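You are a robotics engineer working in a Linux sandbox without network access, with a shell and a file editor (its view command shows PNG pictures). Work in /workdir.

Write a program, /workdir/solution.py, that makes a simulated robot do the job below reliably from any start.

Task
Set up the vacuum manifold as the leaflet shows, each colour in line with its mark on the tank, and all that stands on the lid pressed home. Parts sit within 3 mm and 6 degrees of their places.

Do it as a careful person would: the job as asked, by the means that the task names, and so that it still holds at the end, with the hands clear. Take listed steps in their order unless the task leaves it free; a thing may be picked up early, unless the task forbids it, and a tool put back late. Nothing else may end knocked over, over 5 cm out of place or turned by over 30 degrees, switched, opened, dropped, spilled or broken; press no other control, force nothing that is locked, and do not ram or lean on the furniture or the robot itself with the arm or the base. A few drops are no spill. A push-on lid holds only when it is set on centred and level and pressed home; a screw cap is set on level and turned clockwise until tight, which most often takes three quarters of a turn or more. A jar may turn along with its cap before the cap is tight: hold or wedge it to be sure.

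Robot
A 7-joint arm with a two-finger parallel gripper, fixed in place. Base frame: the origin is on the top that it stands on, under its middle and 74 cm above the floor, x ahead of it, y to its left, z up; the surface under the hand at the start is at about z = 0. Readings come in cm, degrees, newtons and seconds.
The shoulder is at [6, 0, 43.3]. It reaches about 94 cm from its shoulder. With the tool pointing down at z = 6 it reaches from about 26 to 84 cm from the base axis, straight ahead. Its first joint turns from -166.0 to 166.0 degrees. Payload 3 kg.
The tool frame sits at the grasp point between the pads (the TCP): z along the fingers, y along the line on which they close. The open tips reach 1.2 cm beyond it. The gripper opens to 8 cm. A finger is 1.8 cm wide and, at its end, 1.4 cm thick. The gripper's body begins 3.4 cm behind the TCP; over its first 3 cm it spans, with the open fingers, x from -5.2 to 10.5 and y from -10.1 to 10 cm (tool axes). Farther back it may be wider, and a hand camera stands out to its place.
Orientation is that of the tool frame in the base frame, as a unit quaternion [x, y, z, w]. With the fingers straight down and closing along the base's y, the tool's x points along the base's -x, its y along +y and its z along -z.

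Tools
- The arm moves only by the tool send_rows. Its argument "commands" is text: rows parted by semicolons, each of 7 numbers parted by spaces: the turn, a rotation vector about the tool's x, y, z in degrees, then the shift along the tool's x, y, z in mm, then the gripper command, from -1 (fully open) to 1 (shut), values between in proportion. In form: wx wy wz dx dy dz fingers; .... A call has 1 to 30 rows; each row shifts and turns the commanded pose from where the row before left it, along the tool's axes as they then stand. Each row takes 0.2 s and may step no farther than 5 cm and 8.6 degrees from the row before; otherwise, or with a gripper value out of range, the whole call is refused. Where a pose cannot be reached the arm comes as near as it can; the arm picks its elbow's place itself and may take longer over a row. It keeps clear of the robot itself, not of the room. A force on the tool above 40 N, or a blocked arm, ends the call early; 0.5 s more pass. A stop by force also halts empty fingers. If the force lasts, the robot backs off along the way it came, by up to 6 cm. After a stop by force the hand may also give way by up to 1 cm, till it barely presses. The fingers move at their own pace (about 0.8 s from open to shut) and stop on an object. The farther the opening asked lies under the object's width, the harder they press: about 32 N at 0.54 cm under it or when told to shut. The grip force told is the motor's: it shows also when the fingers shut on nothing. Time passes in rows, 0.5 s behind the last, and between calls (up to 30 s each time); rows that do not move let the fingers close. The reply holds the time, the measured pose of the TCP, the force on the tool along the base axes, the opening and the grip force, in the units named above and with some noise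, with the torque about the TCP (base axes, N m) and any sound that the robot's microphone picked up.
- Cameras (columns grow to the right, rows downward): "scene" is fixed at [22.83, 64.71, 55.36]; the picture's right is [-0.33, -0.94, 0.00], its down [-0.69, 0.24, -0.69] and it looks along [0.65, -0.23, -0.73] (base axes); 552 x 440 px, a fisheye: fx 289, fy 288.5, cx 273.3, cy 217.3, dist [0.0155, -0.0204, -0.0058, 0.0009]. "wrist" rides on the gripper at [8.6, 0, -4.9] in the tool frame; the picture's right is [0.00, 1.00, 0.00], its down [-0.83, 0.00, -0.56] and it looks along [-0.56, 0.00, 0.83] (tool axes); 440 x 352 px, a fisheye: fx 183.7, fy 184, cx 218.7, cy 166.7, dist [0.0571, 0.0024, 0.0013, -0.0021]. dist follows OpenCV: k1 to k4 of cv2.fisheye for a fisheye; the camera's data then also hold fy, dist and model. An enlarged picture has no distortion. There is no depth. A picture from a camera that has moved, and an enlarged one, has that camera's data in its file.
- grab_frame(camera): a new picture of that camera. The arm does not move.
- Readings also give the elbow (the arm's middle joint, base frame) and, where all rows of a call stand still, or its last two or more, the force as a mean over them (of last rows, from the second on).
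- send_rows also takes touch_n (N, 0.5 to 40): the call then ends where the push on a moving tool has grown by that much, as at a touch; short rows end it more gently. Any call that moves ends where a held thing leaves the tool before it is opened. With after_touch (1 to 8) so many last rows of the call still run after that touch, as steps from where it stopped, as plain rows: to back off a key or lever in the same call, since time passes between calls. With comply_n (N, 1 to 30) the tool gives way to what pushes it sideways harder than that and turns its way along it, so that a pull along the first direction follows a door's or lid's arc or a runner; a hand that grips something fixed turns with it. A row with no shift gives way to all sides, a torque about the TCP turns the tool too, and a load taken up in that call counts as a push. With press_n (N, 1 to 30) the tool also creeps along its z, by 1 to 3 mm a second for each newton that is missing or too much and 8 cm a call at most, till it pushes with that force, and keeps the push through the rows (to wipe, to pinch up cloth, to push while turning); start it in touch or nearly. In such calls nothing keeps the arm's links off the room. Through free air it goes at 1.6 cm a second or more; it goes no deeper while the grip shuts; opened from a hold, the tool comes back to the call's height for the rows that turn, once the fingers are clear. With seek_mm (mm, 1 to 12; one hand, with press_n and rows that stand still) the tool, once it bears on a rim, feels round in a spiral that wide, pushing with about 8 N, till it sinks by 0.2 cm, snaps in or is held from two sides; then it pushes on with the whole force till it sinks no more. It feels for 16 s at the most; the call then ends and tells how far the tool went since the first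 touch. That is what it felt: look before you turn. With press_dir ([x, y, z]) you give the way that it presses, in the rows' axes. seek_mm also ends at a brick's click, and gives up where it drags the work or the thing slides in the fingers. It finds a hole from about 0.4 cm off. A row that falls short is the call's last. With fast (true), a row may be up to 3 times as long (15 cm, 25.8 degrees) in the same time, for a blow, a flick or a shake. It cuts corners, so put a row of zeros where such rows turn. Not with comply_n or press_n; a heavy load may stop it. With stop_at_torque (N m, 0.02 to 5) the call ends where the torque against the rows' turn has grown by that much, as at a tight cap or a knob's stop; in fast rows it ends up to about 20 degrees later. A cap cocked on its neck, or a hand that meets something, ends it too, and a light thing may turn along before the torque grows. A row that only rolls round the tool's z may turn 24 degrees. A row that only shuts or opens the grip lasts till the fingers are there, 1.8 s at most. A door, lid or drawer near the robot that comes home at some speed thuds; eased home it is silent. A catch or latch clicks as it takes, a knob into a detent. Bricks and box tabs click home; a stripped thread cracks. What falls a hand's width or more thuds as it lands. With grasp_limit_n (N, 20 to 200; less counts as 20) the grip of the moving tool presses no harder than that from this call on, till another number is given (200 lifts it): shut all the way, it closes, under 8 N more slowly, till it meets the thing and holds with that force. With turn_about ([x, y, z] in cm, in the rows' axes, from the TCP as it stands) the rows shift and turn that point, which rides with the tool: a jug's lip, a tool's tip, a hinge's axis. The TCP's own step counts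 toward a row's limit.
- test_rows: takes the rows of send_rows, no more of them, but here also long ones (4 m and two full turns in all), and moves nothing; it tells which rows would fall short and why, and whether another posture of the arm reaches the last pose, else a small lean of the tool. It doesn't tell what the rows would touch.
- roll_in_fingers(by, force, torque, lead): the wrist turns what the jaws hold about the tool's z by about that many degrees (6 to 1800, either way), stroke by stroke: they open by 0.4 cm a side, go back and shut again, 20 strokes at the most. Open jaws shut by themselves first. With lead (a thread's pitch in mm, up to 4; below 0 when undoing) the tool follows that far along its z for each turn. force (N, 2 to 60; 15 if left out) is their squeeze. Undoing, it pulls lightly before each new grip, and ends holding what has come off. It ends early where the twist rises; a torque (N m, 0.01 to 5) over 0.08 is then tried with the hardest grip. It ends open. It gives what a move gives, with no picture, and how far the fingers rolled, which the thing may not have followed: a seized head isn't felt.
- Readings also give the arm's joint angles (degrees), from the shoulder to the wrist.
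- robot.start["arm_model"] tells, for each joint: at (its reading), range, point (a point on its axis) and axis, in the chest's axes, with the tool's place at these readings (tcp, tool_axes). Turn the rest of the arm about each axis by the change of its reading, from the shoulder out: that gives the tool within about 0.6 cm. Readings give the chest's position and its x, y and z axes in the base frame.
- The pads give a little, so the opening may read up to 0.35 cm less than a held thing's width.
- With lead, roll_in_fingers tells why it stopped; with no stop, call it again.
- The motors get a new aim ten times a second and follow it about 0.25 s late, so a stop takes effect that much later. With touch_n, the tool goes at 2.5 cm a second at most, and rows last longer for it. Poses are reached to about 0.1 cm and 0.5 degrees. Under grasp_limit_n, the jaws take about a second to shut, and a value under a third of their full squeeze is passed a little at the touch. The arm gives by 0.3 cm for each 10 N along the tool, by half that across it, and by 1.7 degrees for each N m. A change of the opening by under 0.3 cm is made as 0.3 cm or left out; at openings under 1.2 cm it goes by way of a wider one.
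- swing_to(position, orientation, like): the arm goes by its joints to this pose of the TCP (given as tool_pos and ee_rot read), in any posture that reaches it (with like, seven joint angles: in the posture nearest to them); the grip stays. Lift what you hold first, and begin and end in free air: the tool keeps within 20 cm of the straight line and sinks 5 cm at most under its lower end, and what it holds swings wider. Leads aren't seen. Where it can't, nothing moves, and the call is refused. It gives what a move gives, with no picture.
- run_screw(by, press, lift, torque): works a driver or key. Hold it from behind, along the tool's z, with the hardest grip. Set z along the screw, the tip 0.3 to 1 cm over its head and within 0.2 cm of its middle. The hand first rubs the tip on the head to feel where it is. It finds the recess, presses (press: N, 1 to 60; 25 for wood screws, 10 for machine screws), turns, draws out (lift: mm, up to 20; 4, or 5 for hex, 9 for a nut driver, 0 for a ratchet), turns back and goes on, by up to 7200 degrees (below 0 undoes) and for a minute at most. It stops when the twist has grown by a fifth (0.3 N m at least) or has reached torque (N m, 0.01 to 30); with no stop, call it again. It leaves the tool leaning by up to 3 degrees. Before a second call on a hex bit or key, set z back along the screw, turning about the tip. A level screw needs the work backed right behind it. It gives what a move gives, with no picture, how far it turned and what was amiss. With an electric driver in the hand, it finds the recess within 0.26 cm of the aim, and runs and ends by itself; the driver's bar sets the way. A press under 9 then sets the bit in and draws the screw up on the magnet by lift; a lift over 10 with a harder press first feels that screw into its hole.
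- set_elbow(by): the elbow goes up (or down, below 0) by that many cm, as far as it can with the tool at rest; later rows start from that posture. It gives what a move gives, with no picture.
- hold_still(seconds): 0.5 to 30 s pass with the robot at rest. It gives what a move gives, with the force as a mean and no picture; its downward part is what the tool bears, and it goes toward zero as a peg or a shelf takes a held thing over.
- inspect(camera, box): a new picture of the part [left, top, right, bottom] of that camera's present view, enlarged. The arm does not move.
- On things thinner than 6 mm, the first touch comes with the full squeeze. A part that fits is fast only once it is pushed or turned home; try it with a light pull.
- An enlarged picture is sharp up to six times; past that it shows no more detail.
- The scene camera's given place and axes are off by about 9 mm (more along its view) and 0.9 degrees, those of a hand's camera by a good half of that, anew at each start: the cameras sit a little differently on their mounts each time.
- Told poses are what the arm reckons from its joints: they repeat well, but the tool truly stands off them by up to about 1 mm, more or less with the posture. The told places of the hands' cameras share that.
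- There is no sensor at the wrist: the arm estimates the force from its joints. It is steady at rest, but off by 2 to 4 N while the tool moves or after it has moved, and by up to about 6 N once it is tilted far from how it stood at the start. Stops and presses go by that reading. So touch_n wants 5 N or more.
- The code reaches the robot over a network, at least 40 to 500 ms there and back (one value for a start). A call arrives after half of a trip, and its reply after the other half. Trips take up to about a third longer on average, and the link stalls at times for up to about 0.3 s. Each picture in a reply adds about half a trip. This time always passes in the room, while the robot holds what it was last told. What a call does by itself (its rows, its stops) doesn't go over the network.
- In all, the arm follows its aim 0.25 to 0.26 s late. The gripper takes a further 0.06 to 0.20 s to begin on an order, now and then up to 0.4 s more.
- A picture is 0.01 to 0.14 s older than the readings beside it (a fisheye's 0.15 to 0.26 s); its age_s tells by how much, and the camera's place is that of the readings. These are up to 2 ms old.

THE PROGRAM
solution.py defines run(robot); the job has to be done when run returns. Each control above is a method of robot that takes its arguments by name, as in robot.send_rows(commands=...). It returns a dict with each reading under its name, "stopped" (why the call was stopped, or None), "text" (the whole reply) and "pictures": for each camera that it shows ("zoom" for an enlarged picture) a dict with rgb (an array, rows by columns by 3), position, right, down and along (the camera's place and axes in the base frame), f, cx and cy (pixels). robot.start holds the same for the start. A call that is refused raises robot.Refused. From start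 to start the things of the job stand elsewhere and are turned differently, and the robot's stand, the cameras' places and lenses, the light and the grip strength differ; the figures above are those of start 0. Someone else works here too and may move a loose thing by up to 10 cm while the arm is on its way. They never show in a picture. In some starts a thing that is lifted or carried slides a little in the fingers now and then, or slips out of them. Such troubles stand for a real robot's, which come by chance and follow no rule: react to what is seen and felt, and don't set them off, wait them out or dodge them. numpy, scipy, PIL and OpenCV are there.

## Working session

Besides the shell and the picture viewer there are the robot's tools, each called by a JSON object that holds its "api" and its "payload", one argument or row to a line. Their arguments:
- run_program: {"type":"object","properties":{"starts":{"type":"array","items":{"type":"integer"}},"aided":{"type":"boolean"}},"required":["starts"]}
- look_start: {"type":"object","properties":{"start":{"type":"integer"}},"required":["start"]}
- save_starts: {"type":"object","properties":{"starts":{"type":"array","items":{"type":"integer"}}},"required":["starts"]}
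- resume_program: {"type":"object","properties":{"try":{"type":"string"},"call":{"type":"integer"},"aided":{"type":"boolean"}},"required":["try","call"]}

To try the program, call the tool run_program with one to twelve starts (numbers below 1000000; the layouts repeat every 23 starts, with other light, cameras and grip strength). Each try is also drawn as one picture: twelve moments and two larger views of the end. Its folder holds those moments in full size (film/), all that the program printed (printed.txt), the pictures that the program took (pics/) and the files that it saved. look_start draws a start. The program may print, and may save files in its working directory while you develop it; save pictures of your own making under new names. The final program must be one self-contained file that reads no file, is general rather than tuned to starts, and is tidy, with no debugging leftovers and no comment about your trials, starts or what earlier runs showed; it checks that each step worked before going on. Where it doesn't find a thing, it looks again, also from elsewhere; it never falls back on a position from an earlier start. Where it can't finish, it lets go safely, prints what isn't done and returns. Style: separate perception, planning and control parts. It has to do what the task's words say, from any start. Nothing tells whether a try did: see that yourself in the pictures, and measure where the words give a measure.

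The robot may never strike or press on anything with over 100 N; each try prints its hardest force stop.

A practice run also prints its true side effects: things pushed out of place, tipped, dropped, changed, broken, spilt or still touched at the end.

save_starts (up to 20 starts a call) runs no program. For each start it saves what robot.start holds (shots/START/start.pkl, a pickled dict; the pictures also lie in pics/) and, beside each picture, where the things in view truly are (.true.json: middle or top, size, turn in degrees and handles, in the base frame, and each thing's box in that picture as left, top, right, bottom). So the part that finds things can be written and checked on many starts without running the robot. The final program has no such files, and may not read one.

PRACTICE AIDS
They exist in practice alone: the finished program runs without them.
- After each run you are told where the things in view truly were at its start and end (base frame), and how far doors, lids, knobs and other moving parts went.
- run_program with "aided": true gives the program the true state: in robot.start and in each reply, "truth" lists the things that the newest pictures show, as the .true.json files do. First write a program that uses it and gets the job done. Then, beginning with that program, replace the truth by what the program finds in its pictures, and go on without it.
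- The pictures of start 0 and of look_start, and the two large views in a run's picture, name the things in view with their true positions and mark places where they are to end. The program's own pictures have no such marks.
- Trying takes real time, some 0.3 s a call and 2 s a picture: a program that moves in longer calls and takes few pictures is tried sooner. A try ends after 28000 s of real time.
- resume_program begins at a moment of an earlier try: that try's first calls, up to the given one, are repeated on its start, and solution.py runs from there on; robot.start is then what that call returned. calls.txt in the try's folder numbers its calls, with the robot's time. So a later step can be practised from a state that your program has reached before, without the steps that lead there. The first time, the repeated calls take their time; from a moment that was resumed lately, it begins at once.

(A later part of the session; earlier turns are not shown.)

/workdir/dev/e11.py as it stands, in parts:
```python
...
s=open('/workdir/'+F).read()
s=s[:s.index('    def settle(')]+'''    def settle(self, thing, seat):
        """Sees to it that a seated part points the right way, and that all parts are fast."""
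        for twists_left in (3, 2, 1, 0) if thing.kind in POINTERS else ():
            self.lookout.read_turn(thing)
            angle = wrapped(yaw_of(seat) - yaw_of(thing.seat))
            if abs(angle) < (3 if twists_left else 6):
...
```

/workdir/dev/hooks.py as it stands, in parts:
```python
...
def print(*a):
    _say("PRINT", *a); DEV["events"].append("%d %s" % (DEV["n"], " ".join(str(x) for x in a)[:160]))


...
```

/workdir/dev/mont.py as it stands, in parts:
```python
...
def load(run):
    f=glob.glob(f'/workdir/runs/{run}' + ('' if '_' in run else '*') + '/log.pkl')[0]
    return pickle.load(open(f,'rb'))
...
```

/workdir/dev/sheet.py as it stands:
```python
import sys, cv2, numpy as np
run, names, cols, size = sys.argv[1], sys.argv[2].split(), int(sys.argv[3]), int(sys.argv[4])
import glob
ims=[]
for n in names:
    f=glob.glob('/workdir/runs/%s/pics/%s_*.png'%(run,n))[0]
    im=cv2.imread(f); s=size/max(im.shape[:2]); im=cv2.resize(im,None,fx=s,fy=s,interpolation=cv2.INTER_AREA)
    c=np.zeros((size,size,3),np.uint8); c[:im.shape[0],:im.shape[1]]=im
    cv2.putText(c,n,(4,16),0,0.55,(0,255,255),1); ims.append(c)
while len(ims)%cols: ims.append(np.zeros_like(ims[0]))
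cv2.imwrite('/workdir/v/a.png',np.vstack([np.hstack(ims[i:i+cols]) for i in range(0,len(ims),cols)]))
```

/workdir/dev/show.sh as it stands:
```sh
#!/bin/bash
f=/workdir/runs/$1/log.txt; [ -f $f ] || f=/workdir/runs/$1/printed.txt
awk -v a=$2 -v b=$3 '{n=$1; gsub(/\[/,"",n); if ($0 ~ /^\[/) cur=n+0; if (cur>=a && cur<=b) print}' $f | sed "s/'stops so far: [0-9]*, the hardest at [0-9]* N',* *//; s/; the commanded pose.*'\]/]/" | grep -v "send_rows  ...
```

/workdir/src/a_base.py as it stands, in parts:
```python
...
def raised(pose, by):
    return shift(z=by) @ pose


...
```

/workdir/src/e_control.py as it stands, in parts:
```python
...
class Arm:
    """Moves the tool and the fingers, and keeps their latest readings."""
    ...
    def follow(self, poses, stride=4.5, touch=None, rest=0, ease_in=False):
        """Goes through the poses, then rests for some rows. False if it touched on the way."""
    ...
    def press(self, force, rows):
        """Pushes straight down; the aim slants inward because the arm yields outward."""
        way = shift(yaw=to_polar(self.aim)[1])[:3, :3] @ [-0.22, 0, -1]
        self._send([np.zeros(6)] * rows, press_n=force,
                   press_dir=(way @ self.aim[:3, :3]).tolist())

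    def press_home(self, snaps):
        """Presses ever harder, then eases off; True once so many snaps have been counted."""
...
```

View /workdir/v/a.png

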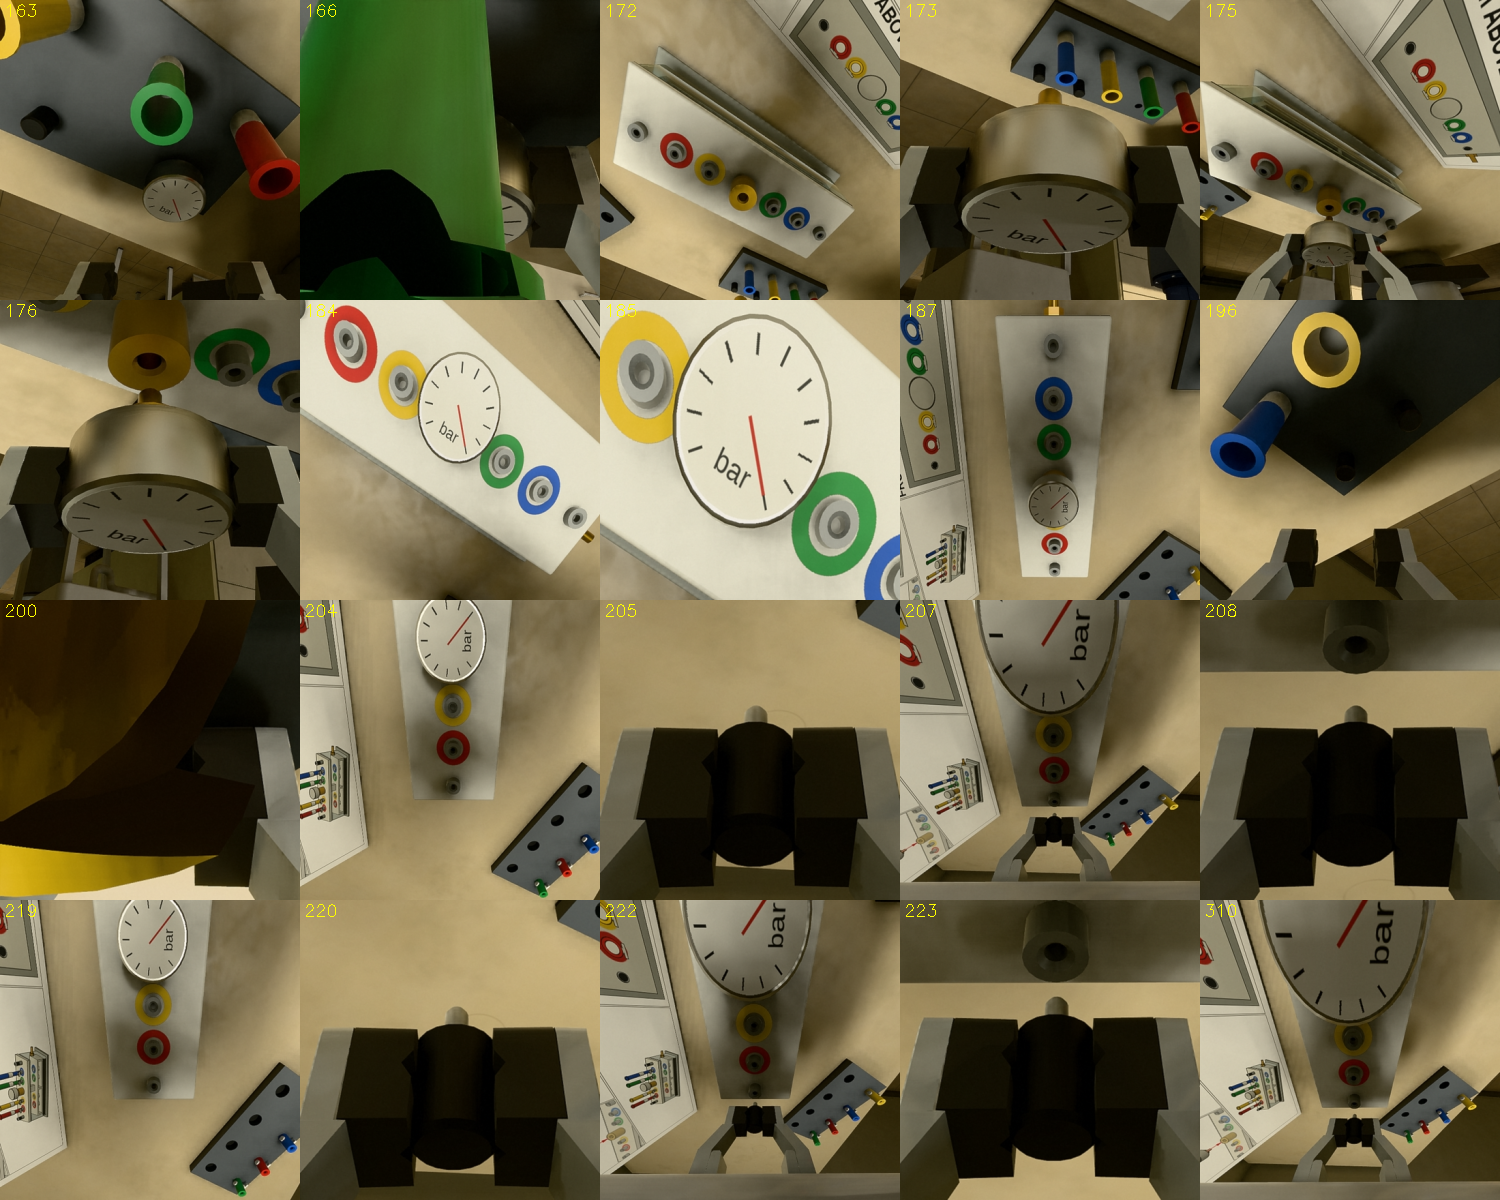

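{"api": "run_program", "payload": {
  "starts": [303,310],
  "aided": true
}}

```text
start 303: the program ran to its end; ended at 707 s after 417 calls; force stops 0; side effects: none; picture: runs/039_start303/film.png
truly, at the start (base frame, cm): manifold tank middle [50.1, 25.1, 4.3], turned -130.0 degrees; vial carrier middle [70.1, 46.1, 3.2], turned -135.0 degrees; manifold lid middle [30.2, 0.6, 1.9], turned -138.0 degrees; red vial middle [51.4, 49.1, 3.3], turned -161.0 degrees; yellow vial middle [60.8, 52.4, 3.3], turned -161.0 degrees; green vial middle [46.7, 47.4, 3.3], turned -161.0 degrees; blue vial middle [56.1, 50.7, 3.3], turned -161.0 degrees; red tap middle [54.2, 56.2, 2.9], turned -161.0 degrees; red cartridge middle [23.6, 16.5, 4.3], turned -130.0 degrees; yellow tap middle [44.7, 52.9, 2.9], turned -161.0 degrees; yellow cartridge middle [30.0, 24.2, 4.3], turned -130.0 degrees; green tap middle [58.9, 57.8, 2.9], turned -161.0 degrees; green cartridge middle [26.8, 20.3, 4.3], turned -130.0 degrees; blue tap middle [49.5, 54.5, 2.9], turned -161.0 degrees; blue cartridge middle [33.2, 28.0, 4.3], turned -130.0 degrees; black stopper middle [29.0, 31.5, 2.3], turned -130.0 degrees
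truly, at the end (base frame, cm): manifold tank middle [50.1, 25.1, 4.3], turned -130.0 degrees; vial carrier middle [50.6, 25.9, 4.4], turned -129.0 degrees; manifold lid middle [50.5, 25.8, 9.9], turned -130.0 degrees; red cartridge middle [54.9, 31.1, 16.1], turned -108.0 degrees; yellow cartridge middle [52.8, 28.6, 16.1], turned -130.0 degrees; green tap middle [48.0, 23.3, 11.7], turned -129.0 degrees; green cartridge middle [48.3, 23.1, 16.1], turned -129.0 degrees; blue tap middle [46.0, 20.8, 11.7], turned -130.0 degrees; blue cartridge middle [46.2, 20.6, 16.1], turned -103.0 degrees; black stopper middle [44.2, 18.1, 11.1], turned 155.0 degrees; vacuum gauge middle [50.5, 25.8, 12.6], turned -130.0 degrees; leaflet middle [67.9, 13.9, 13.3], turned -136.0 degrees; cartridge holder middle [26.3, 24.0, 0.9], turned -130.0 degrees
snaps 11 events 4

start 310: the program ran to its end; ended at 292 s after 183 calls; force stops 0; side effects: none; picture: runs/039_start310/film.png
truly, at the start (base frame, cm): manifold tank middle [53.0, -7.3, 4.3], turned 178.0 degrees; vial carrier middle [81.5, -9.5, 3.2], turned 171.0 degrees; manifold lid middle [23.1, -12.5, 1.9], turned 171.0 degrees; red vial middle [65.9, 7.2, 3.3], turned 164.0 degrees; yellow vial middle [75.5, 4.5, 3.3], turned 164.0 degrees; green vial middle [61.1, 8.6, 3.3], turned 164.0 degrees; blue vial middle [70.7, 5.9, 3.3], turned 164.0 degrees; red tap middle [72.3, 11.4, 2.9], turned 164.0 degrees; red cartridge middle [29.0, 8.0, 4.3], turned 162.0 degrees; yellow tap middle [62.6, 14.2, 2.9], turned 164.0 degrees; yellow cartridge middle [38.5, 5.0, 4.3], turned 162.0 degrees; green tap middle [77.1, 10.1, 2.9], turned 164.0 degrees; green cartridge middle [33.8, 6.5, 4.3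], turned 162.0 degrees; blue tap middle [67.5, 12.8, 2.9], turned 164.0 degrees; blue cartridge middle [43.3, 3.4, 4.3], turned 162.0 degrees; black stopper middle [45.0, 8.7, 2.3], turned 162.0 degrees
truly, at the end (base frame, cm): manifold tank middle [53.0, -7.3, 4.3], turned 178.0 degrees; vial carrier middle [54.2, -7.3, 4.4], turned 178.0 degrees; manifold lid middle [54.1, -7.5, 9.9], turned 178.0 degrees; red vial middle [61.0, -7.5, 4.5], turned 118.0 degrees; yellow vial middle [57.7, -7.4, 4.5], turned 133.0 degrees; green vial middle [50.6, -7.1, 4.5], turned 133.0 degrees; blue vial middle [47.5, -7.1, 4.5], turned 133.0 degrees; red tap middle [72.3, 11.4, 2.9], turned 164.0 degrees; red cartridge middle [29.0, 8.0, 4.3], turned 162.0 degrees; yellow tap middle [62.6, 14.2, 2.9], turned 164.0 degrees; yellow cartridge middle [38.5, 5.0, 4.3], turned 162.0 degrees; green tap middle [77.1, 10.1, 2.9], turned 164.0 degrees; green cartridge middle [33.8, 6.5, 4.3], turned 162.0 degrees; blue tap middle [67.5, 12.8, 2.9], turned 164.0 degrees; blue cartridge middle [43.3, 3.4, 4.3], turned 162.0 degrees; black stopper middle [45.0, 8.7, 2.3], turned 162.0 degrees
snaps 0 events 4
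```

```bash
cd /workdir; cat runs/039_start303/events.txt; echo; cat runs/039_start310/events.txt; dev/show.sh 039_start310 112 183 190 | tail -70; python3 - <<'EOF'
import json,glob
for r,a,b in (('038_start303',196,311),):
    for f in sorted(glob.glob('/workdir/runs/%s/pics/*.json'%r)):
        n=int(f.split('/')[-1][:3])
        if a<=n<=b:
            d=json.load(open(f)); print(n,[round(x,2) for x in d['position']],[round(x,3) for x in d['right']])
EOF
```

```text
304    TRUE held blue tap [ 0.17 -0.03  0.01] yaw 28.1 tilt 1/0.1
307    TRUE held blue tap [ 0.2  -0.09  0.06] yaw 27.7 tilt 1/0.3
315 twist blue tap -28.4
415 The manifold is set up.

142 stopped in row 7: the held thing left the tool [28.7, 10.0, -0.5, 170.1, 7.4, 0.2, 98.0]
142 Trying again, because it slipped out of the fingers.
149 not right gauge  0.89 n 555 [-0.07 -0.04  0.06  0.   -0.   -0.26]
182 Stopped, because the gauge has fallen and is nowhere to be seen. Not in place: gauge, stopper, stopper, red tap, yellow tap, green tap, blue tap, red cartridge,
[113 166]    fit stands_right blue vial sup 0.61 n 45 [-0.01 -0.04  0.19 -0.08  0.44 -0.  ]
[113 166]    TRUE seated blue vial [-0.    0.03  0.02] yaw -0.2 tilt 0/0.0
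[113 166] GRASP lid [  21.37  -36.12    3.42 -206.89   12.  ] ways 18 18
[117 180]    fit locate lid sup 0.73 n 178 [ 0.13 -0.1  -0.06 -0.    0.    0.  ]
[123 195]    fit locate tank sup 0.74 n 101 [ 0.09 -0.04  0.01  0.   -0.    0.12]
[124 195]    fit see_held lid sup 0.51 n 98 [-0.03 -0.01  0.04 -0.05  0.49 -0.17]
[124 195]    SEE locate_held lid step [-0.05 -0.01 -0.03 -0.05  0.49 -0.17] foot [-0.02 -0.01 -0.04]
[124 195]    TRUE held lid [ 0.02  0.05 -0.11] yaw -0.3 tilt 0/0.3
[124 195]    TRUE held-after lid [ 0.06  0.07 -0.07] yaw -0.5 tilt 0/0.4
[126 206]    fit locate tank sup 0.63 n 203 [ 0.   -0.05  0.    0.   -0.   -0.18]
[128 208]    fit see_held lid sup 0.55 n 93 [ 0.01 -0.02 -0.07  0.04  0.19  0.02]
[128 208]    SEE locate_held lid step [ 0.02 -0.02 -0.01  0.04  0.19  0.02] foot [ 0.03 -0.02 -0.01]
[128 208]    TRUE held lid [ 0.01  0.07 -0.09] yaw -0.8 tilt 0/0.3
[128 208]    TRUE held-after lid [-0.02  0.09 -0.09] yaw -0.7 tilt 0/0.5
[128 208]    lower lid home [54.09 -7.4  11.36]
[130 218]       ~  ['stopped in row 7: TOUCH'] [54.16, -7.47, 11.32] F [-1.3, -0.2, -3.4] op 2.48
[130 218]    LOWERED lid True [ 0.07 -0.07 -0.04] [-1.3, -0.2, -3.4]
[133 221]    fit stands_right lid sup 0.72 n 183 [ 0.02  0.05 -0.06 -0.44  0.21 -0.03]
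[133 221]    TRUE seated lid [-0.02  0.13  0.  ] yaw -0.2 tilt 0/0.0
[133 221] GRASP gauge [ 29.14  25.9    3.94 103.51  -0.  ] ways 15 14
[135 225] SWING [-30.8, 10.6, 22.5, 129.8, -6.6, 53.3, -181.2] [-9.9, 9.9, 1.5, 129.8, -2.0, 53.2, -184.7] [ 0.03 -0.02 -0.01] None
[138 236]    fit locate cartridge tray sup 0.80 n 261 [ 0.1  -0.    0.05  0.    0.    0.27]
[141 242]    fit see_held gauge sup 0.56 n 46 [-0.   -0.01  0.01 -0.07 -0.62 -0.  ]
[141 242]    SEE note_grip gauge step [-0.   -0.01  0.01 -0.07 -0.62 -0.  ] foot [-0.04 -0.01  0.01]
[142 244]       ~  ['stopped in row 7: the held thing left the tool'] [33.33, 13.34, 13.81] F [-0.4, 1.5, -1.2] op 1.19
[142 244] EVENT stopped in row 7: the held thing left the tool [28.7, 10.0, -0.5, 170.1, 7.4, 0.2, 98.0]
[142 244] PRINT Trying again, because it slipped out of the fingers.
[147 255] SWING [50.4, -9.1, -27.8, 155.6, -8.1, 33.1, -58.6] [23.5, -8.0, 0.3, 155.8, -0.2, 32.3, -64.2] [ 0.03 -0.01  0.  ] None
[149 260]    fit locate cartridge tray sup 0.89 n 555 [-0.07 -0.04  0.06  0.   -0.   -0.26]
[149 260]    fit stands_right gauge sup 0.06 n 15 [-0.22 -0.07 -0.04  0.22 -0.54 -0.  ]
[149 260] EVENT not right gauge  0.89 n 555 [-0.07 -0.04  0.06  0.   -0.   -0.26]
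[151 263] SWING [9.7, -8.5, 19.7, 155.7, 5.3, 32.5, 96.4] [23.3, -8.1, 5.5, 155.8, 1.4, 32.3, 99.3] [-0.01 -0.    0.05] None
[170 281] SWING [3.6, 10.5, -36.4, 109.6, 5.4, 81.9, -4.3] [-28.9, 8.7, -1.9, 109.6, 0.1, 81.8, -0.1] [0.03 0.   0.  ] None
[182 288] PRINT Stopped, because the gauge has fallen and is nowhere to be seen. Not in place: gauge, stopper, stopper, red tap, yellow tap, green tap, blue tap, red cartridge, yellow cartri
[183 292] END tank [54.12 -7.37  0.  ] 178.2
[183 292] END cartridge tray [37.08  8.34  0.06] 162.4
[183 292] END gauge [33.32 13.31 10.65] 162.7
[183 292] END vial tray [69.09  9.19  0.06] 164.5
[183 292] cpu 46 wall 770 snaps 0
196 [29.77, 22.92, 14.4] [-0.996, -0.092, 0.003]
200 [29.98, 23.01, 8.17] [-0.996, -0.093, 0.003]
204 [51.65, 27.19, 31.93] [-0.773, 0.634, -0.002]
205 [51.65, 27.18, 31.93] [-0.773, 0.634, -0.002]
207 [51.82, 27.07, 19.11] [-0.773, 0.634, 0.01]
208 [51.82, 27.07, 19.11] [-0.773, 0.634, 0.01]
219 [51.91, 27.03, 31.85] [-0.773, 0.634, 0.009]
220 [51.91, 27.04, 31.85] [-0.773, 0.634, 0.009]
222 [51.91, 27.37, 19.53] [-0.773, 0.634, 0.004]
223 [51.91, 27.37, 19.53] [-0.773, 0.634, 0.004]
234 [51.91, 27.33, 32.49] [-0.773, 0.634, 0.004]
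235 [51.91, 27.34, 32.49] [-0.773, 0.634, 0.004]
237 [51.38, 26.64, 18.32] [-0.773, 0.634, -0.001]
238 [51.38, 26.64, 18.32] [-0.773, 0.634, -0.001]
249 [51.39, 26.73, 31.33] [-0.773, 0.635, -0.0]
250 [51.4, 26.73, 31.34] [-0.773, 0.635, -0.0]
252 [51.34, 26.59, 18.1] [-0.772, 0.635, 0.01]
253 [51.33, 26.59, 18.1] [-0.772, 0.635, 0.01]
262 [51.47, 26.46, 31.16] [-0.773, 0.634, 0.008]
263 [51.47, 26.46, 31.15] [-0.773, 0.634, 0.009]
265 [51.55, 26.93, 18.73] [-0.772, 0.636, 0.003]
266 [51.55, 26.93, 18.73] [-0.772, 0.636, 0.003]
277 [51.47, 26.8, 31.7] [-0.772, 0.636, 0.003]
278 [51.47, 26.8, 31.71] [-0.772, 0.636, 0.003]
280 [51.34, 26.66, 18.26] [-0.772, 0.635, 0.006]
281 [51.34, 26.66, 18.26] [-0.772, 0.636, 0.006]
292 [51.38, 26.62, 31.32] [-0.778, 0.629, -0.002]
293 [51.38, 26.62, 31.33] [-0.778, 0.629, -0.002]
295 [51.34, 26.58, 18.37] [-0.773, 0.634, 0.009]
296 [51.34, 26.58, 18.37] [-0.773, 0.634, 0.009]
307 [51.36, 26.55, 31.35] [-0.773, 0.634, 0.002]
308 [51.36, 26.55, 31.35] [-0.773, 0.634, 0.002]
310 [51.36, 26.67, 18.46] [-0.773, 0.634, 0.006]
311 [51.36, 26.67, 18.47] [-0.773, 0.634, 0.006]
```

```bash
cd /workdir; dev/show.sh 039_start303 132 200 190
```

```text
[134 239]    fit stands_right lid sup 0.80 n 211 [-0.02 -0.02 -0.18 -0.03  0.47 -0.36]
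[134 239]    TRUE seated lid [0.06 0.   0.01] yaw -0.4 tilt 0/0.0
[134 239] GRASP gauge [  25.68   55.94    3.9  -114.12    8.  ] ways 16 15
[137 248]    fit locate cartridge tray sup 0.84 n 262 [ 0.08  0.06 -0.01  0.    0.   -0.06]
[140 254]    fit see_held gauge sup 0.29 n 13 [-0.01 -0.03 -0.05 -0.05  0.79  0.06]
[140 254]    SEE note_grip gauge step [ 0. -0.  0. -0. -0. -0.] foot [ 0. -0.  0.]
[143 260] SWING [38.6, -6.9, 16.1, 153.1, 14.7, 37.9, -127.5] [47.8, -6.8, 6.5, 153.3, 12.8, 37.6, -126.2] [-0.03 -0.02 -0.  ] None
[145 263]    fit locate lid sup 0.76 n 202 [ 0.08 -0.02 -0.1   0.    0.   -0.36]
[146 263]    fit see_held gauge sup 0.58 n 49 [ 0.01 -0.    0.02 -0.02 -0.69  0.03]
[146 263]    SEE locate_held gauge step [ 0.01 -0.    0.02 -0.02 -0.69  0.03] foot [-0.03 -0.    0.02]
[148 266]    fit locate lid sup 0.78 n 384 [-0.    0.02 -0.06 -0.    0.   -0.01]
[149 266]    fit see_held gauge sup 0.59 n 49 [ 0.    0.    0.01 -0.02 -0.86  0.03]
[149 266]    SEE locate_held gauge step [ 0.    0.    0.01 -0.02 -0.86  0.03] foot [-0.05  0.    0.02]
[149 266]    lower gauge home [50.63 25.9  13.82]
[151 271]       ~  ['stopped in row 10: TOUCH'] [50.66, 25.89, 14.02] F [-0.4, -0.8, 2.0] op 3.88
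[151 271]    LOWERED gauge True [ 0.03 -0.01  0.2 ] [-0.4, -0.8, 2.0]
[156 277]    fit locate lid sup 0.69 n 229 [-0.02 -0.02 -0.07 -0.    0.   -0.01]
[157 277]    fit read_turn gauge sup 0.56 n 112 [ 0.04  0.01  0.04  0.    0.   -0.  ]
[157 277]    fit read_turn gauge sup 0.93 n 24 [ 0.01  0.01  0.   -0.    0.   -0.11]
[157 277] TURN gauge -0.1
[159 282]    fit locate lid sup 0.67 n 223 [-0.03  0.02 -0.06  0.   -0.    0.01]
[161 287]       ~  ['stopped in row 10: TOUCH'] [50.74, 25.93, 15.75] F [0.3, 0.1, 3.6] op 0.0
[162 289]       ~ 20 ['heard: snap'] [50.7, 25.95, 15.65] F [-1.6, 0.0, 19.7] op 0.0
[163 291]       ~ 2 [] [50.69, 25.94, 15.66] F [-0.5, 0.4, 0.7] op 0.0
[164 292] press_on gauge 1
[164 292] GRASP stopper [ 39.05  53.82   3.29 -41.17  -0.  ] ways 13 13
[167 298]    fit locate cartridge tray sup 0.69 n 184 [-0.03 -0.04  0.    0.    0.    0.25]
[170 303]    fit see_held stopper sup 0.53 n 15 [-0.   -0.04 -0.05  0.03 -0.57 -0.02]
[170 303]    SEE note_grip stopper step [-0.   -0.04 -0.05  0.03 -0.57 -0.02] foot [-0.02 -0.04 -0.05]
[174 311]    fit locate lid sup 0.67 n 135 [-0.03 -0.04 -0.06  0.   -0.    0.09]
[175 311]    fit see_held stopper sup 0.62 n 31 [ 0.04  0.03 -0.08 -0.1   0.37  0.01]
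[175 311]    SEE locate_held stopper step [ 0.04  0.03 -0.01 -0.1   0.37  0.01] foot [ 0.05  0.04 -0.01]
[175 311]    TRUE held stopper [ 0.07  0.02 -0.02] yaw 0.5 tilt 0/0.2
[177 313]    fit locate lid sup 0.67 n 267 [ 0.02  0.01 -0.02 -0.   -0.   -0.02]
[178 313]    fit see_held stopper sup 0.60 n 29 [-0.    0.03 -0.01 -0.07  0.96  0.01]
[178 313]    SEE locate_held stopper step [-0.    0.03  0.06 -0.07  0.96  0.01] foot [0.03 0.04 0.06]
[178 313]    TRUE held stopper [ 0.08 -0.   -0.02] yaw -0.0 tilt 0/0.3
[178 313]    lower stopper home [57.14 33.65 12.09]
[180 318]       ~  ['stopped in row 9: TOUCH'] [57.24, 33.66, 12.1] F [0.7, -0.2, 2.3] op 1.2
[180 318]    LOWERED stopper True [0.1  0.01 0.01] [0.7, -0.2, 2.3]
[181 320]       ~ 20 [] [57.23, 33.65, 12.05] F [0.5, -0.7, 20.0] op 1.2
[182 322]       ~ 26 ['heard: snap'] [57.22, 33.64, 11.82] F [-2.4, -2.2, 28.6] op 1.2
[183 323]       ~ 2 [] [57.12, 33.61, 11.81] F [0.9, -0.5, 1.8] op 1.2
[185 326] GRASP stopper [ 34.09  54.48   3.3  -70.77  -0.  ] ways 13 13
[188 333]    fit locate cartridge tray sup 0.84 n 251 [ 0.02 -0.    0.03  0.    0.   -0.12]
[191 338]    fit see_held stopper sup 0.26 n 23 [-0.02 -0.   -0.06 -0.02 -1.66 -0.  ]
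[191 338]    SEE note_grip stopper step [ 0. -0. -0. -0.  0.  0.] foot [ 0. -0.  0.]
[195 346]    fit locate lid sup 0.84 n 136 [ 0.1   0.05  0.01 -0.   -0.   -0.11]
[196 346]    fit see_held stopper sup 0.57 n 30 [ 0.   -0.01 -0.01 -0.04  0.96  0.  ]
[196 346]    SEE locate_held stopper step [ 0.   -0.01 -0.01 -0.04  0.96  0.  ] foot [ 0.04 -0.01 -0.01]
[196 346]    TRUE held stopper [ 0.07  0.01 -0.04] yaw -0.5 tilt 0/0.3
[198 349]    fit locate lid sup 0.78 n 195 [-0.01  0.   -0.02 -0.    0.   -0.01]
[199 349]    fit see_held stopper sup 0.64 n 31 [ 0.04 -0.04 -0.05 -0.01  0.38 -0.01]
[199 349]    SEE locate_held stopper step [ 0.04 -0.04 -0.12 -0.01  0.38 -0.01] foot [ 0.06 -0.04 -0.12]
[199 349]    TRUE held stopper [ 0.02 -0.04 -0.11] yaw 0.0 tilt 0/0.3
[199 349]    lower stopper home [44.26 18.22 12.16]
```

```bash
cd /workdir; cat > dev/x_peek.py <<'EOF'

def run(robot):
    import builtins
    class P:
        def __init__(s): s.start = robot.start; s.Refused = robot.Refused
        def send_rows(s, **k):
            r = robot.send_rows(**k); builtins.print(k.get("press_n"), [l for l in r["text"].split("\n") if l.split(":")[0] in ("tool_pos","wrist_force","opening","heard") or "stopped" in l]); return r
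    builtins.print(robot.start["text"])
    arm = Arm(P()); arm.fingers = 1.0
    for f in (20, 26, 30): arm.press(f, 6)
    arm.press(2, 5)
EOF
cat src/a_base.py src/b_models.py src/c_percept.py src/d_plan.py src/e_control.py src/f_job.py dev/x_peek.py > solution.py; python3 dev/sheet.py 038_start303 "205 208 220 223 235 238 250 253 263 266 278 281 293 296 308 311" 6 260
```

```text
(no output)
```

View /workdir/v/a.png

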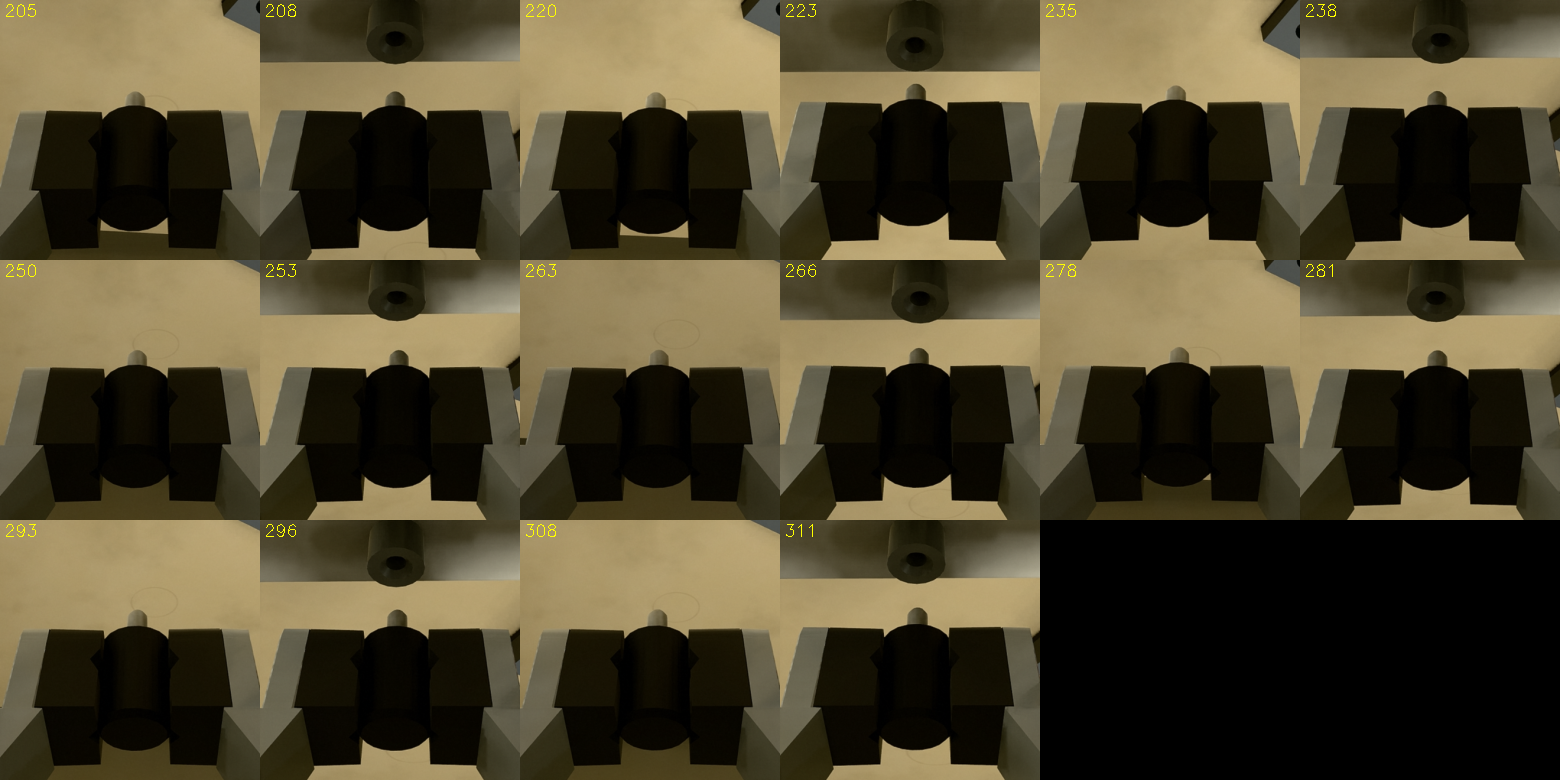

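{"api": "resume_program", "payload": {
  "try": "038_start303",
  "call": 177,
  "aided": true
}}

```text
start 303: the program ran to its end; ended at 318 s after 4 calls; force stops 0; side effects: spe stop is still touched; picture: runs/040_start303/film.png
truly, at the start (base frame, cm): manifold tank middle [50.1, 25.1, 4.3], turned -130.0 degrees; vial carrier middle [70.1, 46.1, 3.2], turned -135.0 degrees; manifold lid middle [30.2, 0.6, 1.9], turned -138.0 degrees; red vial middle [51.4, 49.1, 3.3], turned -161.0 degrees; yellow vial middle [60.8, 52.4, 3.3], turned -161.0 degrees; green vial middle [46.7, 47.4, 3.3], turned -161.0 degrees; blue vial middle [56.1, 50.7, 3.3], turned -161.0 degrees; red tap middle [54.2, 56.2, 2.9], turned -161.0 degrees; red cartridge middle [23.6, 16.5, 4.3], turned -130.0 degrees; yellow tap middle [44.7, 52.9, 2.9], turned -161.0 degrees; yellow cartridge middle [30.0, 24.2, 4.3], turned -130.0 degrees; green tap middle [58.9, 57.8, 2.9], turned -161.0 degrees; green cartridge middle [26.8, 20.3, 4.3], turned -130.0 degrees; blue tap middle [49.5, 54.5, 2.9], turned -161.0 degrees; blue cartridge middle [33.2, 28.0, 4.3], turned -130.0 degrees; black stopper middle [29.0, 31.5, 2.3], turned -130.0 degrees
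truly, at the end (base frame, cm): manifold tank middle [50.1, 25.1, 4.3], turned -130.0 degrees; vial carrier middle [50.7, 25.9, 4.4], turned -129.0 degrees; manifold lid middle [50.8, 26.0, 9.9], turned -130.0 degrees; red tap middle [54.2, 56.2, 2.9], turned -161.0 degrees; red cartridge middle [23.6, 16.5, 4.3], turned -130.0 degrees; yellow tap middle [44.7, 52.9, 2.9], turned -161.0 degrees; yellow cartridge middle [30.0, 24.2, 4.3], turned -130.0 degrees; green tap middle [58.9, 57.8, 2.9], turned -161.0 degrees; green cartridge middle [26.8, 20.3, 4.3], turned -130.0 degrees; blue tap middle [49.5, 54.5, 2.9], turned -161.0 degrees; blue cartridge middle [33.3, 28.0, 4.3], turned -130.0 degrees; black stopper middle [57.1, 33.7, 11.2], turned -175.0 degrees; black stopper middle [25.8, 27.7, 2.3], turned -130.0 degrees; vacuum gauge middle [50.8, 26.0, 12.6], turned -130.0 degrees; leaflet middle [67.9, 13.9, 13.3], turned -136.0 degrees; vial holder middle [52.8, 52.5, 0.9], turned -161.0 degrees
time_s: 310.8
tool_pos: [57.17, 33.73, 12.0]
ee_rot: [-0.424, 0.906, -0.001, 0.002]
wrist_force: [0.4, 0.0, 3.3]
torque: [0.03, 0.0, 0.12]
opening: 1.2
finger_force: 33.3
joint angles: [43.4, 40.5, -9.6, 110.9, 12.5, 29.4, -24.9]
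elbow: [26.4, 17.3, 62.1]
joints allow a turn about the tool's z of: [170.0, -230.0]
chest position: [-0.02, 0.0, 43.31]
chest axes: [[1.0, 0.0, 0.0], [0.0, 1.0, 0.0], [0.0, 0.0, 1.0]]
stopped in row 9: the force on the tool changed by as much as was asked; the commanded pose now lies on the row's line, as far along as the tool got
20 ['tool_pos: [57.2, 33.74, 11.91]', 'wrist_force: [-0.4, -1.8, 19.5]', 'opening: 1.2']
26 ['tool_pos: [57.21, 33.74, 11.81]', 'wrist_force: [-3.4, -3.0, 26.4]', 'opening: 1.2']
30 ['tool_pos: [57.21, 33.74, 11.81]', 'wrist_force: [-3.4, -3.3, 32.1]', 'opening: 1.2']
2 ['tool_pos: [57.13, 33.69, 11.94]', 'wrist_force: [-0.4, -0.9, 3.6]', 'opening: 1.2']
```

```bash
cd /workdir; cat > dev/x_peek.py <<'EOF'

def run(robot):
    import builtins
    class P:
        def __init__(s): s.start = robot.start; s.Refused = robot.Refused
        def send_rows(s, **k):
            r = robot.send_rows(**k); builtins.print(k.get("press_n"), [l[:90] for l in r["text"].split("\n") if l.split(":")[0] in ("tool_pos","wrist_force","opening","heard") or "stopped" in l]); return r
    builtins.print([l[:90] for l in robot.start["text"].split("\n") if l.split(":")[0] in ("tool_pos","ee_rot","wrist_force","opening","heard") or "stopped" in l])
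    arm = Arm(P()); arm.fingers = 1.0
    arm.press_home(1)
    arm.follow([raised(arm.aim, 2.3)], 1.0)
EOF
cat src/a_base.py src/b_models.py src/c_percept.py src/d_plan.py src/e_control.py src/f_job.py dev/x_peek.py > solution.py
```

```text
(no output)
```

{"api": "resume_program", "payload": {
  "try": "038_start303",
  "call": 219,
  "aided": true
}}

```text
start 303: the program ran to its end; ended at 379 s after 5 calls; force stops 0; side effects: spe stop is still touched; picture: runs/041_start303/film.png
truly, at the start (base frame, cm): manifold tank middle [50.1, 25.1, 4.3], turned -130.0 degrees; vial carrier middle [70.1, 46.1, 3.2], turned -135.0 degrees; manifold lid middle [30.2, 0.6, 1.9], turned -138.0 degrees; red vial middle [51.4, 49.1, 3.3], turned -161.0 degrees; yellow vial middle [60.8, 52.4, 3.3], turned -161.0 degrees; green vial middle [46.7, 47.4, 3.3], turned -161.0 degrees; blue vial middle [56.1, 50.7, 3.3], turned -161.0 degrees; red tap middle [54.2, 56.2, 2.9], turned -161.0 degrees; red cartridge middle [23.6, 16.5, 4.3], turned -130.0 degrees; yellow tap middle [44.7, 52.9, 2.9], turned -161.0 degrees; yellow cartridge middle [30.0, 24.2, 4.3], turned -130.0 degrees; green tap middle [58.9, 57.8, 2.9], turned -161.0 degrees; green cartridge middle [26.8, 20.3, 4.3], turned -130.0 degrees; blue tap middle [49.5, 54.5, 2.9], turned -161.0 degrees; blue cartridge middle [33.2, 28.0, 4.3], turned -130.0 degrees; black stopper middle [29.0, 31.5, 2.3], turned -130.0 degrees
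truly, at the end (base frame, cm): manifold tank middle [50.1, 25.1, 4.3], turned -130.0 degrees; vial carrier middle [50.7, 25.9, 4.4], turned -129.0 degrees; manifold lid middle [50.6, 25.8, 9.9], turned -129.0 degrees; red tap middle [54.2, 56.2, 2.9], turned -161.0 degrees; red cartridge middle [23.6, 16.5, 4.3], turned -130.0 degrees; yellow tap middle [44.7, 52.9, 2.9], turned -161.0 degrees; yellow cartridge middle [30.0, 24.2, 4.3], turned -130.0 degrees; green tap middle [58.9, 57.8, 2.9], turned -161.0 degrees; green cartridge middle [26.8, 20.3, 4.3], turned -130.0 degrees; blue tap middle [49.5, 54.5, 2.9], turned -161.0 degrees; blue cartridge middle [33.3, 28.0, 4.3], turned -130.0 degrees; black stopper middle [56.9, 33.6, 13.5], turned -167.0 degrees; black stopper middle [25.8, 27.7, 2.3], turned -130.0 degrees; vacuum gauge middle [50.6, 25.8, 12.6], turned -129.0 degrees; leaflet middle [67.9, 13.9, 13.3], turned -136.0 degrees; vial holder middle [52.8, 52.5, 0.9], turned -161.0 degrees
['tool_pos: [56.95, 33.56, 11.95]', 'ee_rot: [-0.427, 0.903, 0.022, 0.035]', 'wrist_force: [1.2, -0.1, 1.4]', 'opening: 1.2', 'stopped in row 9: the force on the tool changed by as much as was asked; the commanded pos']
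20 ['tool_pos: [56.92, 33.56, 11.82]', 'wrist_force: [0.0, -0.7, 20.1]', 'opening: 1.2']
26 ['tool_pos: [56.93, 33.56, 11.82]', 'wrist_force: [-3.7, -0.5, 27.4]', 'opening: 1.2']
30 ['tool_pos: [56.94, 33.56, 11.81]', 'wrist_force: [-3.7, -0.7, 30.9]', 'opening: 1.2']
2 ['tool_pos: [56.91, 33.55, 11.93]', 'wrist_force: [1.9, -0.7, 1.6]', 'opening: 1.2']
None ['tool_pos: [56.92, 33.52, 14.23]', 'wrist_force: [0.3, 0.7, 0.1]', 'opening: 1.2']
```

{"api": "resume_program", "payload": {
  "try": "038_start303",
  "call": 273,
  "aided": true
}}

```text
start 303: the program ran to its end; ended at 457 s after 5 calls; force stops 0; side effects: spe stop is still touched; picture: runs/042_start303/film.png
truly, at the start (base frame, cm): manifold tank middle [50.1, 25.1, 4.3], turned -130.0 degrees; vial carrier middle [70.1, 46.1, 3.2], turned -135.0 degrees; manifold lid middle [30.2, 0.6, 1.9], turned -138.0 degrees; red vial middle [51.4, 49.1, 3.3], turned -161.0 degrees; yellow vial middle [60.8, 52.4, 3.3], turned -161.0 degrees; green vial middle [46.7, 47.4, 3.3], turned -161.0 degrees; blue vial middle [56.1, 50.7, 3.3], turned -161.0 degrees; red tap middle [54.2, 56.2, 2.9], turned -161.0 degrees; red cartridge middle [23.6, 16.5, 4.3], turned -130.0 degrees; yellow tap middle [44.7, 52.9, 2.9], turned -161.0 degrees; yellow cartridge middle [30.0, 24.2, 4.3], turned -130.0 degrees; green tap middle [58.9, 57.8, 2.9], turned -161.0 degrees; green cartridge middle [26.8, 20.3, 4.3], turned -130.0 degrees; blue tap middle [49.5, 54.5, 2.9], turned -161.0 degrees; blue cartridge middle [33.2, 28.0, 4.3], turned -130.0 degrees; black stopper middle [29.0, 31.5, 2.3], turned -130.0 degrees
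truly, at the end (base frame, cm): manifold tank middle [50.1, 25.1, 4.3], turned -130.0 degrees; vial carrier middle [50.7, 25.9, 4.4], turned -129.0 degrees; manifold lid middle [50.6, 25.8, 9.9], turned -129.0 degrees; red tap middle [54.2, 56.2, 2.9], turned -161.0 degrees; red cartridge middle [23.6, 16.5, 4.3], turned -130.0 degrees; yellow tap middle [44.7, 52.9, 2.9], turned -161.0 degrees; yellow cartridge middle [30.0, 24.2, 4.3], turned -130.0 degrees; green tap middle [58.9, 57.8, 2.9], turned -161.0 degrees; green cartridge middle [26.8, 20.3, 4.3], turned -130.0 degrees; blue tap middle [49.5, 54.5, 2.9], turned -161.0 degrees; blue cartridge middle [33.3, 28.0, 4.3], turned -130.0 degrees; black stopper middle [56.9, 33.5, 13.4], turned -167.0 degrees; black stopper middle [25.8, 27.7, 2.3], turned -130.0 degrees; vacuum gauge middle [50.6, 25.8, 12.6], turned -129.0 degrees; leaflet middle [67.9, 13.9, 13.3], turned -136.0 degrees; vial holder middle [52.8, 52.5, 0.9], turned -161.0 degrees
['tool_pos: [56.93, 33.56, 11.94]', 'ee_rot: [-0.427, 0.904, 0.014, 0.025]', 'wrist_force: [0.0, -0.8, 6.5]', 'opening: 1.2']
20 ['tool_pos: [56.92, 33.56, 11.82]', 'wrist_force: [-1.5, -3.2, 21.4]', 'opening: 1.2']
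26 ['tool_pos: [56.93, 33.56, 11.81]', 'wrist_force: [-3.1, -4.1, 29.5]', 'opening: 1.2']
30 ['tool_pos: [56.93, 33.56, 11.81]', 'wrist_force: [-1.3, -2.9, 30.2]', 'opening: 1.2']
2 ['tool_pos: [56.92, 33.53, 11.92]', 'wrist_force: [0.7, -0.3, 3.5]', 'opening: 1.2']
None ['tool_pos: [56.91, 33.53, 14.16]', 'wrist_force: [1.4, 1.5, -0.9]', 'opening: 1.2']
```

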